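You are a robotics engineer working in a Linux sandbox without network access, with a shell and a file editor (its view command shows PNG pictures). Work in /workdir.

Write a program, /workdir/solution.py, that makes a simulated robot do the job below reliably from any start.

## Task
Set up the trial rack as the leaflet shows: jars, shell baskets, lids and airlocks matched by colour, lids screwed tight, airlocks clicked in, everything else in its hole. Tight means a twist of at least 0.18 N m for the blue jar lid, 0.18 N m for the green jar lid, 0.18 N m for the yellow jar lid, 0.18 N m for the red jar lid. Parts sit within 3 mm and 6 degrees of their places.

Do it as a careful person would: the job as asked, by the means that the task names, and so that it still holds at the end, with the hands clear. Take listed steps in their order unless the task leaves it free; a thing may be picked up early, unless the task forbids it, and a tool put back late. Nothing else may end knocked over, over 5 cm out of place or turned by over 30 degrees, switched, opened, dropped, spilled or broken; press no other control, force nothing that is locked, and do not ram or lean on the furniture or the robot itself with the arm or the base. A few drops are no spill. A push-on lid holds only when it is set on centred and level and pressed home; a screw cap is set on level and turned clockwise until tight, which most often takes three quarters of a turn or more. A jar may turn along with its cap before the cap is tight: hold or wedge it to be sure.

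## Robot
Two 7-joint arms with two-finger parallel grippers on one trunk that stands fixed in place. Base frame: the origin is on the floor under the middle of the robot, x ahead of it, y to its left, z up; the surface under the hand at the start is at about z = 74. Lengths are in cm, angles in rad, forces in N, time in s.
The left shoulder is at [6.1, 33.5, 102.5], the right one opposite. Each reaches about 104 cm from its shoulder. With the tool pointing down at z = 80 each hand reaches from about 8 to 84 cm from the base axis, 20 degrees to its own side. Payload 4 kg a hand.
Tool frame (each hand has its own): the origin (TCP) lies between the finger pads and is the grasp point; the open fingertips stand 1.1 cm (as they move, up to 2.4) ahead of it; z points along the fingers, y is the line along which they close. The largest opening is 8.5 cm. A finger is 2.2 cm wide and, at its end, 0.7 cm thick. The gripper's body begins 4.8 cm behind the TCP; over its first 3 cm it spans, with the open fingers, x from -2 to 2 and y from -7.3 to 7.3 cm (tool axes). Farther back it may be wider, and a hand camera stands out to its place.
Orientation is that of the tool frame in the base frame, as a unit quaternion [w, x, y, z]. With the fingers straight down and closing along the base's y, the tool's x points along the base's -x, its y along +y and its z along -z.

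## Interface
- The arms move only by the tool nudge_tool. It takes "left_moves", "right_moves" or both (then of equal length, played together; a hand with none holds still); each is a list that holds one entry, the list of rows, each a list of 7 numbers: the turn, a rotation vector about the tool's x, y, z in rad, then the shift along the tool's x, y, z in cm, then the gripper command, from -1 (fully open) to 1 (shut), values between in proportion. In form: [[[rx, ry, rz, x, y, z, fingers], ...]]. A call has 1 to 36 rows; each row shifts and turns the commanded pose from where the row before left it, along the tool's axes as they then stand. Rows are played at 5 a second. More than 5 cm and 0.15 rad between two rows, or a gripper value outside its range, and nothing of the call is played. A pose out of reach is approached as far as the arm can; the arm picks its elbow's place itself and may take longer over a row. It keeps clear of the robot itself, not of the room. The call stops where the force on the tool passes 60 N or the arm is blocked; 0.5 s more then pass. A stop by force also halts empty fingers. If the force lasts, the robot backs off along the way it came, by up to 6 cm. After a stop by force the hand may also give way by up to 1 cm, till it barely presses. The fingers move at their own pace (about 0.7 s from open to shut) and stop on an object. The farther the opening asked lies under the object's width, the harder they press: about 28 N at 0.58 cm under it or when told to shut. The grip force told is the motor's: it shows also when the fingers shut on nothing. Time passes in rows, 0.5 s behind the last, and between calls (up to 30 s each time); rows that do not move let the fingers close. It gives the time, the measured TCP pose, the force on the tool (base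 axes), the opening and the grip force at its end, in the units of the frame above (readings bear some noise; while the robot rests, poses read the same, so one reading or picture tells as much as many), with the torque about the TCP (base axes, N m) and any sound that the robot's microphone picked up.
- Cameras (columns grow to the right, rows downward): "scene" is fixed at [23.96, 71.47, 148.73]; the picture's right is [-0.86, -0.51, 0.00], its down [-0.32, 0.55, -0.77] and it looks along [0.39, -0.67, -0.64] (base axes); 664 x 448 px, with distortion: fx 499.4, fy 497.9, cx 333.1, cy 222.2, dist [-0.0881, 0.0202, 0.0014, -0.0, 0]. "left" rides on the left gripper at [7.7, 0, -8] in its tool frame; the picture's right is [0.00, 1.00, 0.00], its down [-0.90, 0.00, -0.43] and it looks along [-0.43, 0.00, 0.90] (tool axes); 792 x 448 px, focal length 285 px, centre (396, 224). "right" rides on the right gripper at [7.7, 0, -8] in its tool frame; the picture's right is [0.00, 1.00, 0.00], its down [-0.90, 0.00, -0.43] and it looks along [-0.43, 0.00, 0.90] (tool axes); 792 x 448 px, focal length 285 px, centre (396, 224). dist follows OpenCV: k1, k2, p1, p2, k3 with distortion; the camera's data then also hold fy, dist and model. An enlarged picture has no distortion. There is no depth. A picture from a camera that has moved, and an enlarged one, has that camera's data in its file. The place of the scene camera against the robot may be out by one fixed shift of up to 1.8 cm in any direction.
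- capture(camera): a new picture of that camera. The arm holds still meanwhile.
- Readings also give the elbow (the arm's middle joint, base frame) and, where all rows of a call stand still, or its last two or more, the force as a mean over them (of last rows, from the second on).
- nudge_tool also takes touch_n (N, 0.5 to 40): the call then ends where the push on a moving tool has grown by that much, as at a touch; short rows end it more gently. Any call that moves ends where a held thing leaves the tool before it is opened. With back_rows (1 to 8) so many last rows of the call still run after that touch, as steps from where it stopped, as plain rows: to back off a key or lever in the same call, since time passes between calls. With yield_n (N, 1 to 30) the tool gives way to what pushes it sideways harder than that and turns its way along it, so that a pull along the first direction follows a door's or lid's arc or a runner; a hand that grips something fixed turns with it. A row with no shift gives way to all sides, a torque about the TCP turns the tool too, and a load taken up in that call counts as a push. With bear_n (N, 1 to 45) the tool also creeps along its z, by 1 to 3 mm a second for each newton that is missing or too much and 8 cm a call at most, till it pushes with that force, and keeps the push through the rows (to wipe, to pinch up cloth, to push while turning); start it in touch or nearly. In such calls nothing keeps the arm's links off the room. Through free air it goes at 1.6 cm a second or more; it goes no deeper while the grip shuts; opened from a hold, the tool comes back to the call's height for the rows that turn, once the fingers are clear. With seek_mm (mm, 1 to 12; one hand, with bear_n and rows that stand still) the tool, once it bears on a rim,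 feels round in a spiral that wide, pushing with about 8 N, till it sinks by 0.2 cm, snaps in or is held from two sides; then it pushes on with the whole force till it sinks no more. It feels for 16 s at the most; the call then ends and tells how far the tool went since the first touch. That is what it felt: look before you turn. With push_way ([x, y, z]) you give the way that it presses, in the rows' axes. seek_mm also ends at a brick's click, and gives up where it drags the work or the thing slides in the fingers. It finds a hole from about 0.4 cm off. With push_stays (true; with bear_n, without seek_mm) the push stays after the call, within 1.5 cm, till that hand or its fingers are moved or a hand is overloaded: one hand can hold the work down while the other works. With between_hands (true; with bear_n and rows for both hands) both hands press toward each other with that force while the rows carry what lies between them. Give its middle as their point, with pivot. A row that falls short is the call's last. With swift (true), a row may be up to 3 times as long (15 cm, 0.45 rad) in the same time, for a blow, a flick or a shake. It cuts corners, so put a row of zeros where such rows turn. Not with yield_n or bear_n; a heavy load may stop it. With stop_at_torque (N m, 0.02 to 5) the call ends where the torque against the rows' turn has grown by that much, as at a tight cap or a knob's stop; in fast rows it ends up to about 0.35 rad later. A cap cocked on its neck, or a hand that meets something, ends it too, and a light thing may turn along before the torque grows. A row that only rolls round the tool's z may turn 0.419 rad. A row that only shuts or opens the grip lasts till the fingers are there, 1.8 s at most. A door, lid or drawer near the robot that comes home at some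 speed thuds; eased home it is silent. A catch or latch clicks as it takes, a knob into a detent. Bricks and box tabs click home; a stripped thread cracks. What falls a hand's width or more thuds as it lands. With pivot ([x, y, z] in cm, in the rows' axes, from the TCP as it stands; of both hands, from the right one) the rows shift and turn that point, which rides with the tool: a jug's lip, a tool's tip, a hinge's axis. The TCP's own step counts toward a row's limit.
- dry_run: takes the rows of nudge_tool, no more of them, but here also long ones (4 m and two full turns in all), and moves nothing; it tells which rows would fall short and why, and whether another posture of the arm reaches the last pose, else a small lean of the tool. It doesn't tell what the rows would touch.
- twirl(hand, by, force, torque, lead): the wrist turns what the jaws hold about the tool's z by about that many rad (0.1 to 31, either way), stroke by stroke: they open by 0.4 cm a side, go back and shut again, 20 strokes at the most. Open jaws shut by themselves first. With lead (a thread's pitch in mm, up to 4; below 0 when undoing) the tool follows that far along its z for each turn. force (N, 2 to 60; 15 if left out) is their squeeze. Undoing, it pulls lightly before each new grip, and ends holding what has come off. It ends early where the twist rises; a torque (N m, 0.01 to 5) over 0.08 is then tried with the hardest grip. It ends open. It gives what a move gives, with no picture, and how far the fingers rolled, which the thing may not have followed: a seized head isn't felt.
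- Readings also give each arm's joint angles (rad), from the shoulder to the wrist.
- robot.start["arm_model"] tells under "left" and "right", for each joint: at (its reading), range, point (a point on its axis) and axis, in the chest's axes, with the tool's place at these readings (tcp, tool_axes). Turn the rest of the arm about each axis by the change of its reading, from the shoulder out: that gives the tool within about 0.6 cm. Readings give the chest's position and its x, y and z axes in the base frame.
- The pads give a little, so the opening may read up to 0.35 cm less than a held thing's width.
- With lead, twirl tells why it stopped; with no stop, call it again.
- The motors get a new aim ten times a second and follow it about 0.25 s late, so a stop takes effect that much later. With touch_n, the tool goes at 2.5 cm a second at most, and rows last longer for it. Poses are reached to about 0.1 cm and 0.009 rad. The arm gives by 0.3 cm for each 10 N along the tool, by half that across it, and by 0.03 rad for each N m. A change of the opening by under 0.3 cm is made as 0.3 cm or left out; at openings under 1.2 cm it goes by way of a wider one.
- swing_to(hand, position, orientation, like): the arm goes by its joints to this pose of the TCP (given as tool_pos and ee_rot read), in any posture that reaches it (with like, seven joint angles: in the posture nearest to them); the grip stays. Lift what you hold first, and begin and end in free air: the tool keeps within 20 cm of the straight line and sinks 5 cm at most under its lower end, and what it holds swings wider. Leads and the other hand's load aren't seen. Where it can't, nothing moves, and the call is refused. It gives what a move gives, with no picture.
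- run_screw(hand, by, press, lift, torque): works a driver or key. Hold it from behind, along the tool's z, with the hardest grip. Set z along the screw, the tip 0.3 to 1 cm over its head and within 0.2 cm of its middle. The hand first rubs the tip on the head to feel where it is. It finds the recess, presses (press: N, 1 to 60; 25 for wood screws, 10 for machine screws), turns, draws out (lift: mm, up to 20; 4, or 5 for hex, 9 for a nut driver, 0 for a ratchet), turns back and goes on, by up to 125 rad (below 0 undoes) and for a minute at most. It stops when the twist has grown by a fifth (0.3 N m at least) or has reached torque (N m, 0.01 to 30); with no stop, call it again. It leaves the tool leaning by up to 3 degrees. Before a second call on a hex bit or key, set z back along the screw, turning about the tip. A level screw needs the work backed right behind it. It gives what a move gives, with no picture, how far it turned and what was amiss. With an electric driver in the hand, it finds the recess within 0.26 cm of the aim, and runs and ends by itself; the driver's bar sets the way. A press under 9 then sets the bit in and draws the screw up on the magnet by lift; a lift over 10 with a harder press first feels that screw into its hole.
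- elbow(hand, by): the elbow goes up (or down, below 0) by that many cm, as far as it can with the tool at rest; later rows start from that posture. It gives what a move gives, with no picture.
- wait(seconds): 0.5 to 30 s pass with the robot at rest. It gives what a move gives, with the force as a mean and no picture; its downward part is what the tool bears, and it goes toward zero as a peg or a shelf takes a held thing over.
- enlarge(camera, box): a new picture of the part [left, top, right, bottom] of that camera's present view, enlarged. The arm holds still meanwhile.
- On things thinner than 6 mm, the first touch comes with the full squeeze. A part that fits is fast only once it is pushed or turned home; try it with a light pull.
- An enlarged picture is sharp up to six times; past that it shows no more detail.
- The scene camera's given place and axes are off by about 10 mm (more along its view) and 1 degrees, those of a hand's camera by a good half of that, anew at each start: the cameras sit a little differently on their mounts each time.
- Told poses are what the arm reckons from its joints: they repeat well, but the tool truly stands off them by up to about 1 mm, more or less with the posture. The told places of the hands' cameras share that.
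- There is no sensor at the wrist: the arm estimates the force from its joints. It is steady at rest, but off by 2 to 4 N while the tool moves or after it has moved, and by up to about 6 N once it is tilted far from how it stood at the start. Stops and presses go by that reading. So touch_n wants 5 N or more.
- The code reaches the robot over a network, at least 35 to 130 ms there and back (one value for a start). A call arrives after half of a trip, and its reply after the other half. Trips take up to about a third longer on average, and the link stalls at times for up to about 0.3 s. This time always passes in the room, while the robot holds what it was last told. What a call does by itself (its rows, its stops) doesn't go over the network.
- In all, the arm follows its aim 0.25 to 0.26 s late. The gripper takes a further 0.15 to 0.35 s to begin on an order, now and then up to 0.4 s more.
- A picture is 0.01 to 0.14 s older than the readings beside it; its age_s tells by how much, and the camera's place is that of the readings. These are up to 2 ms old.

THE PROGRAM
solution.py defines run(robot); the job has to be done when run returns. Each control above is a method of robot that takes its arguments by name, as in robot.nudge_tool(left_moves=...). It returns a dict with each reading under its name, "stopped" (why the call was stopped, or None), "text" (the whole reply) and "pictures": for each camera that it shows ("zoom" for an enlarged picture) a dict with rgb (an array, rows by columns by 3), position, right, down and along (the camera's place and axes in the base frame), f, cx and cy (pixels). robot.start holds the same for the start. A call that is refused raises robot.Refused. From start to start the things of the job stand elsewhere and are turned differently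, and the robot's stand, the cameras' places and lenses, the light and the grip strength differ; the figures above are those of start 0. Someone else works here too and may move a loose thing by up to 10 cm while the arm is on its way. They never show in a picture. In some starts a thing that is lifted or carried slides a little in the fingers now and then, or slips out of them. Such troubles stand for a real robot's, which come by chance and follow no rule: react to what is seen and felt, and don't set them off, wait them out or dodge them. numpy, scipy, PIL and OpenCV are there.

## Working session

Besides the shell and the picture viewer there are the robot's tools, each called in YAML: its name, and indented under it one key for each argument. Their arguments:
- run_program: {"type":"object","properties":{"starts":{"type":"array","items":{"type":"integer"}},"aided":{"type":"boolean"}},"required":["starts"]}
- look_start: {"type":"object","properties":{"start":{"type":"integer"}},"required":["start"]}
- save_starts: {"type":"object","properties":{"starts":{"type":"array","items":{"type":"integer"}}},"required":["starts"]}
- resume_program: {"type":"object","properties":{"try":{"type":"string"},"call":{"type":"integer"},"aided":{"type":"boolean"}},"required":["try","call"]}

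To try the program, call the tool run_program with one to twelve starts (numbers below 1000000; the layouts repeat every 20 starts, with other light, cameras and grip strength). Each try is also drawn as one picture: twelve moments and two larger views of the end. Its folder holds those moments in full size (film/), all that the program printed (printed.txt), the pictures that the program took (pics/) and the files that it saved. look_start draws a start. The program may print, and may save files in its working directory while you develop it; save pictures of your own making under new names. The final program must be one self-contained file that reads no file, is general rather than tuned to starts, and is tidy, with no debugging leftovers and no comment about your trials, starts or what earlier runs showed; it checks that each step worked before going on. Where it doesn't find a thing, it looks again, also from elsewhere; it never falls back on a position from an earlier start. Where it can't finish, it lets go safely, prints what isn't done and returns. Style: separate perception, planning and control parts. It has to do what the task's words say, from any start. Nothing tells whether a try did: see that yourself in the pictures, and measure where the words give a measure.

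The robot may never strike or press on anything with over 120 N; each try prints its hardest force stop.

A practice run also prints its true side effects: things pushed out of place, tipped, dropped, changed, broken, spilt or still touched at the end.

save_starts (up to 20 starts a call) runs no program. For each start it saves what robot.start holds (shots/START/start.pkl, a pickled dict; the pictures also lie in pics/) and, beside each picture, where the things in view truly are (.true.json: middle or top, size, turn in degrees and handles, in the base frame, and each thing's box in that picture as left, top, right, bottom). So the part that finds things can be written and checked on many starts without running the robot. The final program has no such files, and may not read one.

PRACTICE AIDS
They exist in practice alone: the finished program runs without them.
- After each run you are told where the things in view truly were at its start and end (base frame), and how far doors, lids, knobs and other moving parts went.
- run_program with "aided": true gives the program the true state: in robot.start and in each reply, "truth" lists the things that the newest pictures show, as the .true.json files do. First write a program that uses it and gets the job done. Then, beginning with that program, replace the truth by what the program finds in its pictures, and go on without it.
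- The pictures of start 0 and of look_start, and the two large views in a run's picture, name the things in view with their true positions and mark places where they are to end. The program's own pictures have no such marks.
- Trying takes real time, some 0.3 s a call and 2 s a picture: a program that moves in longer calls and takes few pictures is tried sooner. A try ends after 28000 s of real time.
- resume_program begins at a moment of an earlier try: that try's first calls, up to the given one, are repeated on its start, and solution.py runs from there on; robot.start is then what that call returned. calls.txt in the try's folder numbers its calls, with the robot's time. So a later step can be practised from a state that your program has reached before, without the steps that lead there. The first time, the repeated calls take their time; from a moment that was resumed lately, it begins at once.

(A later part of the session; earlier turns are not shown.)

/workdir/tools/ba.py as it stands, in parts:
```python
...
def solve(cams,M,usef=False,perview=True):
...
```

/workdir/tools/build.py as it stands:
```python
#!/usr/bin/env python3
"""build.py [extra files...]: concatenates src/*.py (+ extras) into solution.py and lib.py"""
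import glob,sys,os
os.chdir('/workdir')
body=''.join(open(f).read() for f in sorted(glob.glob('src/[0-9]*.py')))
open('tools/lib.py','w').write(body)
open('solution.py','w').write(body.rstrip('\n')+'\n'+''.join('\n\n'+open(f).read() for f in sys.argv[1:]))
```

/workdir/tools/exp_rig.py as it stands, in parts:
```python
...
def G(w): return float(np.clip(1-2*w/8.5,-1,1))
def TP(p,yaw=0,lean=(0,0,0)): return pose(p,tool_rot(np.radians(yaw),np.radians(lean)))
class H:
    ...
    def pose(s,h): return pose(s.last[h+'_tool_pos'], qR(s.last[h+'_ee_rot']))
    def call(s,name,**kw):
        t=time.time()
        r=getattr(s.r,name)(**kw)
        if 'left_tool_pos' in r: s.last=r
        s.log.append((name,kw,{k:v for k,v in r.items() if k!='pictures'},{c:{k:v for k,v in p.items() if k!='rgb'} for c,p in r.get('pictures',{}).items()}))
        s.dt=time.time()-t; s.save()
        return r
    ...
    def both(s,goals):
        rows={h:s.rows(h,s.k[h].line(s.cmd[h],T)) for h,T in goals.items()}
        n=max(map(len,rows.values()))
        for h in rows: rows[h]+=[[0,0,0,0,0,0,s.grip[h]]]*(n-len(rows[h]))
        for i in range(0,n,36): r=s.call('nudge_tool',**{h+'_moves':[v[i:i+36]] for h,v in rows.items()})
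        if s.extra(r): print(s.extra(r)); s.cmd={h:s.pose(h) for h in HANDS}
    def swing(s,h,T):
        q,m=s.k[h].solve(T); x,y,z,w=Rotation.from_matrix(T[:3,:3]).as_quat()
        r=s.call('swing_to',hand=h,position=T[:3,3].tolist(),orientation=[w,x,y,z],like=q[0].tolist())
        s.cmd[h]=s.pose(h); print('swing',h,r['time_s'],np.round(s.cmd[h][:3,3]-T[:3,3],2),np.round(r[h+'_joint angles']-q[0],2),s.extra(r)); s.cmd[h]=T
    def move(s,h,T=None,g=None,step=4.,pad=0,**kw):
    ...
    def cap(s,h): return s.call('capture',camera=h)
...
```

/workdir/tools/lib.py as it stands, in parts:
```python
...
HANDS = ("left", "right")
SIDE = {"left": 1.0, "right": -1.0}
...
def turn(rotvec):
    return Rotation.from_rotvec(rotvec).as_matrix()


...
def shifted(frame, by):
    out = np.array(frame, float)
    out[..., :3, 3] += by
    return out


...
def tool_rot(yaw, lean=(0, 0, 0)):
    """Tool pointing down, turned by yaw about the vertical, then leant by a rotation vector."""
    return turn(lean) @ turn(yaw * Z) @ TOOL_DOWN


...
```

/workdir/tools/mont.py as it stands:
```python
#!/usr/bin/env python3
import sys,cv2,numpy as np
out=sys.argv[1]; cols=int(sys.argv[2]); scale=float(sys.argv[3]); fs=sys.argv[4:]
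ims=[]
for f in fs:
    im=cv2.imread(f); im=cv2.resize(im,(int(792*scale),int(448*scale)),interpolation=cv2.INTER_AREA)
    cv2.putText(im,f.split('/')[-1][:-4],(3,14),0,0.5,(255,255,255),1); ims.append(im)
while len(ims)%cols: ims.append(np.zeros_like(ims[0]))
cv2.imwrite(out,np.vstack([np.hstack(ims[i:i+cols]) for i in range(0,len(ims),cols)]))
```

View /tmp/a.png

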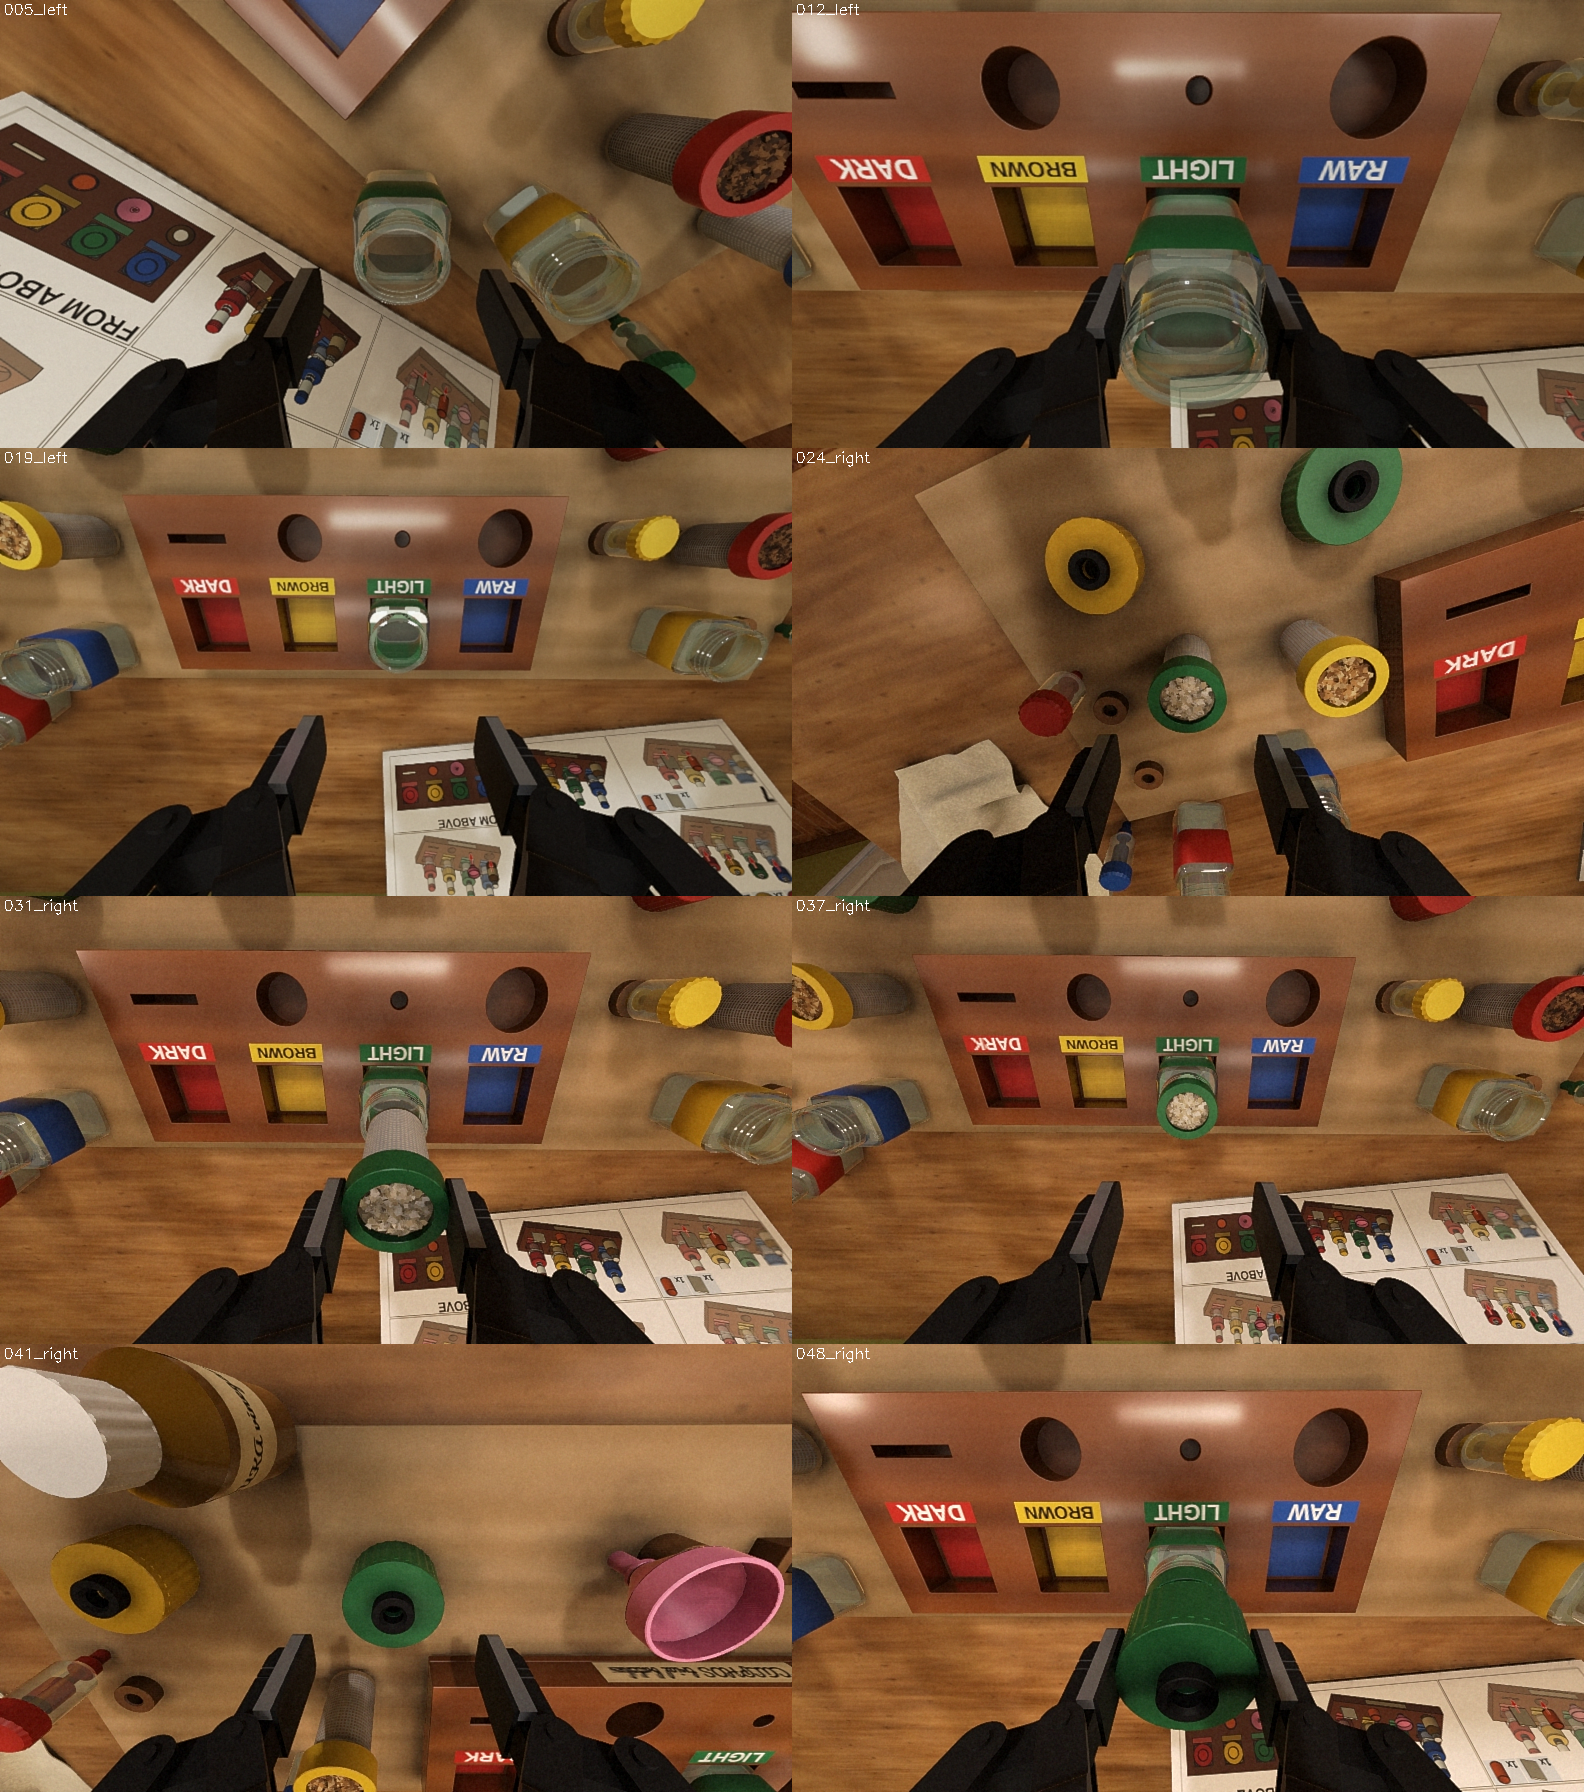

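View /tmp/b.png

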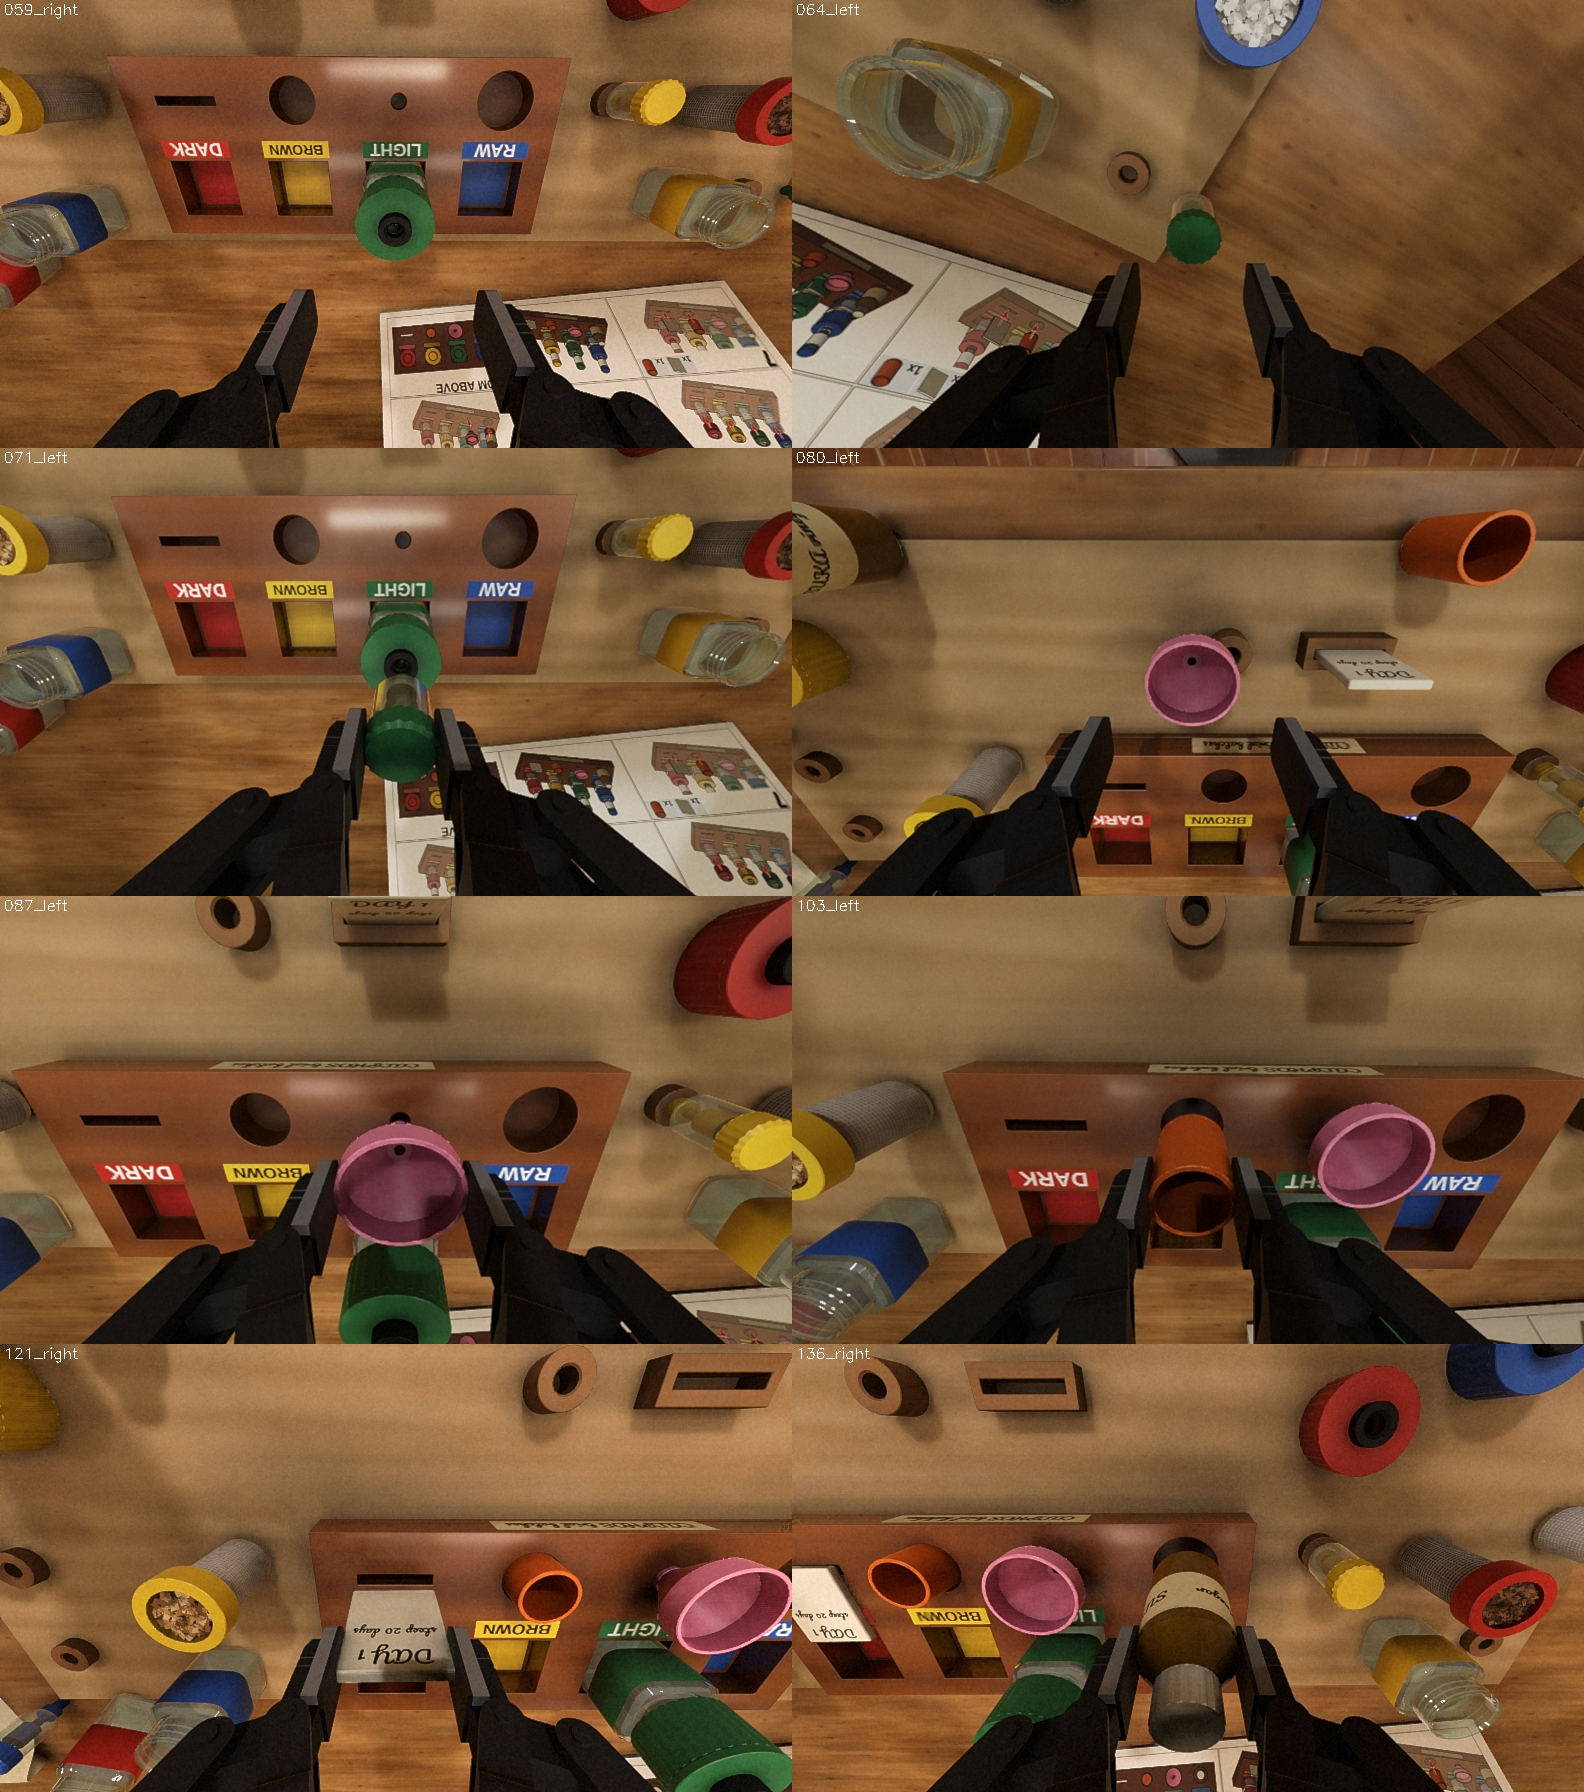

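```bash
cd /workdir && cat > tools/exp4.py <<'EOF'
SURVEY=[(-12,18,5,0,0),(-1,19,10,15,0),(-3,40,25,5,0),(-4,22,100,-10,0),(0,20,175,-10,0)]
def run(robot):
    h=H(robot); h.quiet=True
    xr,yr=58.8,-5
    for hand in HANDS:
        q,_=h.k[hand].solve(h.cmd[hand])
        if np.abs(q[0]-robot.start[hand+'_joint angles']).max()>0.5:
            p=h.cmd[hand][:3,3].copy(); p[2]=106
            h.swing(hand,TP(p,SIDE[hand]*15))
        h.grip[hand]=G(1.4)
    for dx,dy,yaw,pitch,_ in SURVEY:
        goals={hand:pose([xr+dx,yr+SIDE[hand]*dy,101],tool_rot(np.radians(SIDE[hand]*yaw))@turn(-np.radians(pitch)*Y)) for hand in HANDS}
        h.both(goals)
        for hand in HANDS: h.cap(hand)
    h.grip['left']=-1
    S=np.array([45,-18,103.])
    h.move('right',TP(S,-5),g=-1)
    z=np.array([0,-0.9027,-0.4303]); x=np.array([0,0.4303,-0.9027])
    L=pose([45,9,104.5],np.c_[x,np.cross(z,x),z])
    h.move('left',TP([45,20,108],90)); h.move('left',L)
    def zoom(k,cy=224):
        w,hh=792/k/2,448/k/2
        h.call('enlarge',camera='left',box=[396-w,cy-hh,396+w,cy+hh])
    for yaw in (-5,-90,-180):
        h.move('right',TP(S-[0,3,9],yaw),g=-1); zoom(1.6,250)
        if yaw!=-90:
            for w in (5.0,3.0,0):
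                h.move('right',g=G(w)); zoom(2.4,215)
    def show(xy,z,yaw,w,top):
        h.move('right',TP([xy[0],xy[1],100],yaw),g=G(w+1.4))
        h.move('right',[*xy,z+5]); h.move('right',[*xy,z],step=1.5)
        r=h.move('right',g=1); print('grip',r['right_opening'],r['right_grasp_force'])
        h.move('right',[*xy,99],step=3)
        for y2 in (-5,-90):
            h.move('right',TP(S+[0,0,top],y2)); zoom(4.5)
        h.move('right',TP([*xy,99],yaw)); h.move('right',[*xy,z+0.1],step=2); h.move('right',g=G(w+1.2)); h.move('right',[*xy,99])
    show((64.9,-31.4),82.6,-2,5,2)
    show((52.7,-36.4),83.0,-20,4.4,2)
    show((45.7,-24.9),78.3,0,5.4,0)
    show((37.4,-31.7),84.5,-10,4.2,3)
    show((44.2,-11.6),81.6,0,5.2,2)
    show((70.1,-49.9),81.2,-30,3,2)
    h.move('left',shifted(L,[0,15,5])); 
    h.move('right',TP([37.4,2.9,98],0),g=G(4.8)); h.move('right',[37.4,2.9,80.5],step=2); h.move('right',g=1); h.move('right',[37.4,2.9,98]); h.move('right',TP(S,-5)); h.move('left',L); zoom(4.5)
    h.move('right',TP(S,-90)); zoom(4.5)
EOF
python3 tools/build.py tools/exp_rig.py tools/exp4.py && cat tools/ba.py | head -60
```

```text
import numpy as np, cv2, json, glob, sys, time
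from scipy.spatial.transform import Rotation as Rot
from scipy.optimize import least_squares
from scipy.sparse import lil_matrix
class Cam:
    def __init__(s,png):
        j=json.load(open(png[:-4]+'.json')); s.img=cv2.imread(png); s.name=png
        R=np.array([j['right'],j['down'],j['along']]).T
        u,_,vt=np.linalg.svd(R); s.R0=u@vt; s.p0=np.array(j['position']); s.f=j['f']; s.c=np.array([j['cx'],j['cy']]); s.R=s.R0; s.p=s.p0; s.f0=s.f
    def cal(s,x):
        s.R=s.R0@Rot.from_rotvec(x[:3]).as_matrix(); s.p=s.p0+s.R0@x[3:6]
        if len(x)>6: s.f=s.f0*(1+x[6])
    def proj(s,P):
        q=(np.asarray(P)-s.p)@s.R; return q[...,:2]/q[...,2:]*s.f+s.c-0.5
    def ray(s,uv):
        uv=np.asarray(uv,float); d=np.concatenate([(uv+0.5-s.c)/s.f,np.ones(uv.shape[:-1]+(1,))],-1)@s.R.T
        return d/np.linalg.norm(d,axis=-1,keepdims=True)
    def onz(s,uv,z):
        d=s.ray(uv); return s.p+d*((z-s.p[2])/d[...,2:])
def ortho(c,z,x0,x1,y0,y1,res):
    X,Y=np.meshgrid(np.arange(x0,x1,res),np.arange(y0,y1,res),indexing='ij')
    uv=c.proj(np.stack([X,Y,np.full_like(X,z)],-1)).astype(np.float32)
    return cv2.remap(c.img,uv[...,0],uv[...,1],cv2.INTER_CUBIC)
def matches(cams,z=76):
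    sift=cv2.SIFT_create(contrastThreshold=0.02); F=[]
    for c in cams:
        res=0.08; o=ortho(c,z,30,85,-45,45,res)
        k,d=sift.detectAndCompute(cv2.cvtColor(o,cv2.COLOR_BGR2GRAY),None)
        P=np.array([[30+(q.pt[1]-.25)*res,-45+(q.pt[0]-.25)*res,z] for q in k]); uv=c.proj(P)
        ok=(uv[:,1]<270)&(uv[:,1]>5)&(uv[:,0]>5)&(uv[:,0]<787)&(np.array([q.size for q in k])<8)
        F.append((uv[ok],d[ok],P[ok]))
    M=[]
    for i in range(len(cams)):
        for j in range(i):
            m=cv2.BFMatcher().knnMatch(F[i][1],F[j][1],k=2)
            for a,b in m:
                if a.distance<0.65*b.distance and np.linalg.norm(F[i][2][a.queryIdx]-F[j][2][a.trainIdx])<4:
                    M.append((i,j,*F[i][0][a.queryIdx],*F[j][0][a.trainIdx]))
    return np.array(M)
def solve(cams,M,usef=False,perview=True):
    I=M[:,0].astype(int);J=M[:,1].astype(int);n=len(cams)
    def res(x):
        for k,c in enumerate(cams):
            c.cal(x[:7] if usef else x[:6])
            if perview: c.p=c.p+x[7+6*k:10+6*k]; c.R=Rot.from_rotvec(x[10+6*k:13+6*k]).as_matrix()@c.R
        R=np.array([c.R for c in cams]);p=np.array([c.p for c in cams]);f=cams[0].f;cc=cams[0].c
        def ray(uv,K):
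            d=np.einsum('nij,nj->ni',R[K],np.c_[(uv+.5-cc)/f,np.ones(len(uv))]); return d/np.linalg.norm(d,axis=1,keepdims=True)
        a=ray(M[:,2:4],I);b=ray(M[:,4:6],J);t=p[J]-p[I]
        e=np.einsum('ni,ni->n',np.cross(a,b),t)/np.sqrt((np.cross(t,a)**2).sum(1)+(np.cross(t,b)**2).sum(1))*f
        e=e/0.3; e=np.sign(e)*np.sqrt(np.log1p(e*e))
        pr=[x[:3]/0.02,x[3:6]/1.0,[x[6]/0.02]]
        if perview: pr.append((x[7:].reshape(-1,6)/[.04,.04,.04,.001,.001,.001]).ravel())
        res.e=e
        return np.concatenate([e,*pr])
    x=np.zeros(7+(6*n if perview else 0))
    r=least_squares(res,x,x_scale='jac'); res(r.x)
    return r.x,np.median(np.abs(res.e))*0.3
if __name__=='__main__':
    np.set_printoptions(precision=4,suppress=True,linewidth=160)
```

run_program:
  starts: [0]
  aided: true

```text
start 0: the program ran to its end; ended at 200 s after 125 calls; force stops 0; side effects: trial measure is still touched; picture: runs/010_start0/film.png
truly, at the start (base frame, cm): blue trial jar middle [64.9, -31.4, 78.9], turned -2.0 degrees; blue shell basket middle [52.8, 35.5, 78.5], turned -124.0 degrees; green trial jar middle [68.5, 18.7, 78.9], turned 135.0 degrees; green shell basket middle [52.7, -36.4, 78.5], turned 172.0 degrees; yellow trial jar middle [63.0, 26.0, 78.9], turned -90.0 degrees; yellow shell basket middle [54.5, -28.0, 78.5], turned -90.0 degrees; red trial jar middle [71.3, -41.6, 78.5], turned -31.0 degrees; red shell basket middle [55.0, 26.0, 78.5], turned -90.0 degrees; small vinegar bottle middle [37.4, -31.7, 79.6], turned 88.0 degrees; small pink funnel middle [44.2, -11.6, 77.8], turned -45.0 degrees; dosing cup middle [37.4, 2.9, 77.2], turned 126.0 degrees; batch marker middle [44.0, -1.0, 77.9], turned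 -90.0 degrees; blue jar lid middle [41.9, 26.0, 76.8], turned 57.0 degrees; blue airlock middle [70.1, -49.9, 77.1], turned 175.0 degrees; green jar lid middle [45.7, -24.9, 76.8], turned -173.0 degrees; green airlock middle [62.8, 38.8, 78.0], turned -149.0 degrees
truly, at the end (base frame, cm): blue trial jar middle [65.0, -31.5, 78.9], turned -3.0 degrees; blue shell basket middle [52.8, 35.5, 78.5], turned -124.0 degrees; green trial jar middle [68.5, 18.7, 78.9], turned 135.0 degrees; green shell basket middle [52.7, -36.3, 78.5], turned 171.0 degrees; yellow trial jar middle [63.0, 26.0, 78.9], turned -90.0 degrees; yellow shell basket middle [54.5, -28.0, 78.5], turned -90.0 degrees; red trial jar middle [71.3, -41.6, 78.5], turned -31.0 degrees; red shell basket middle [55.0, 26.0, 78.5], turned -90.0 degrees; small vinegar bottle middle [37.4, -31.7, 79.6], turned 90.0 degrees; small pink funnel middle [44.3, -11.6, 77.8], turned -45.0 degrees; dosing cup middle [45.1, -17.8, 99.7], turned 37.0 degrees; batch marker middle [44.0, -1.0, 77.9], turned -90.0 degrees; blue jar lid middle [41.9, 26.0, 76.8], turned 57.0 degrees; blue airlock middle [70.0, -49.9, 77.1], turned 175.0 degrees; green jar lid middle [45.7, -24.9, 76.8], turned -173.0 degrees; green airlock middle [62.8, 38.8, 78.0], turned -149.0 degrees
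swing right 7.4 [-0.02  0.01  0.02] [ 0.02 -0.01  0.02  0.   -0.   -0.    0.  ] []
grip 4.99 28.7
grip 4.31 27.9
grip 5.37 27.9
grip 2.64 28.2
grip 5.19 27.8
grip 2.99 28.3
```

```bash
cd /workdir && Z=($(ls runs/010_start0/pics/*zoom.png)); echo ${Z[@]##*/}; python3 tools/mont.py /tmp/a.png 2 1 ${Z[@]:0:9}; python3 tools/mont.py /tmp/b.png 2 1 ${Z[@]:9:8};  python3 tools/mont.py /tmp/c.png 2 1 ${Z[@]:17:8}
```

```text
026_zoom.png 028_zoom.png 030_zoom.png 033_zoom.png 035_zoom.png 038_zoom.png 040_zoom.png 042_zoom.png 044_zoom.png 053_zoom.png 055_zoom.png 070_zoom.png 072_zoom.png 086_zoom.png 089_zoom.png 102_zoom.png 105_zoom.png 118_zoom.png 120_zoom.png 134_zoom.png 136_zoom.png 150_zoom.png 152_zoom.png
```

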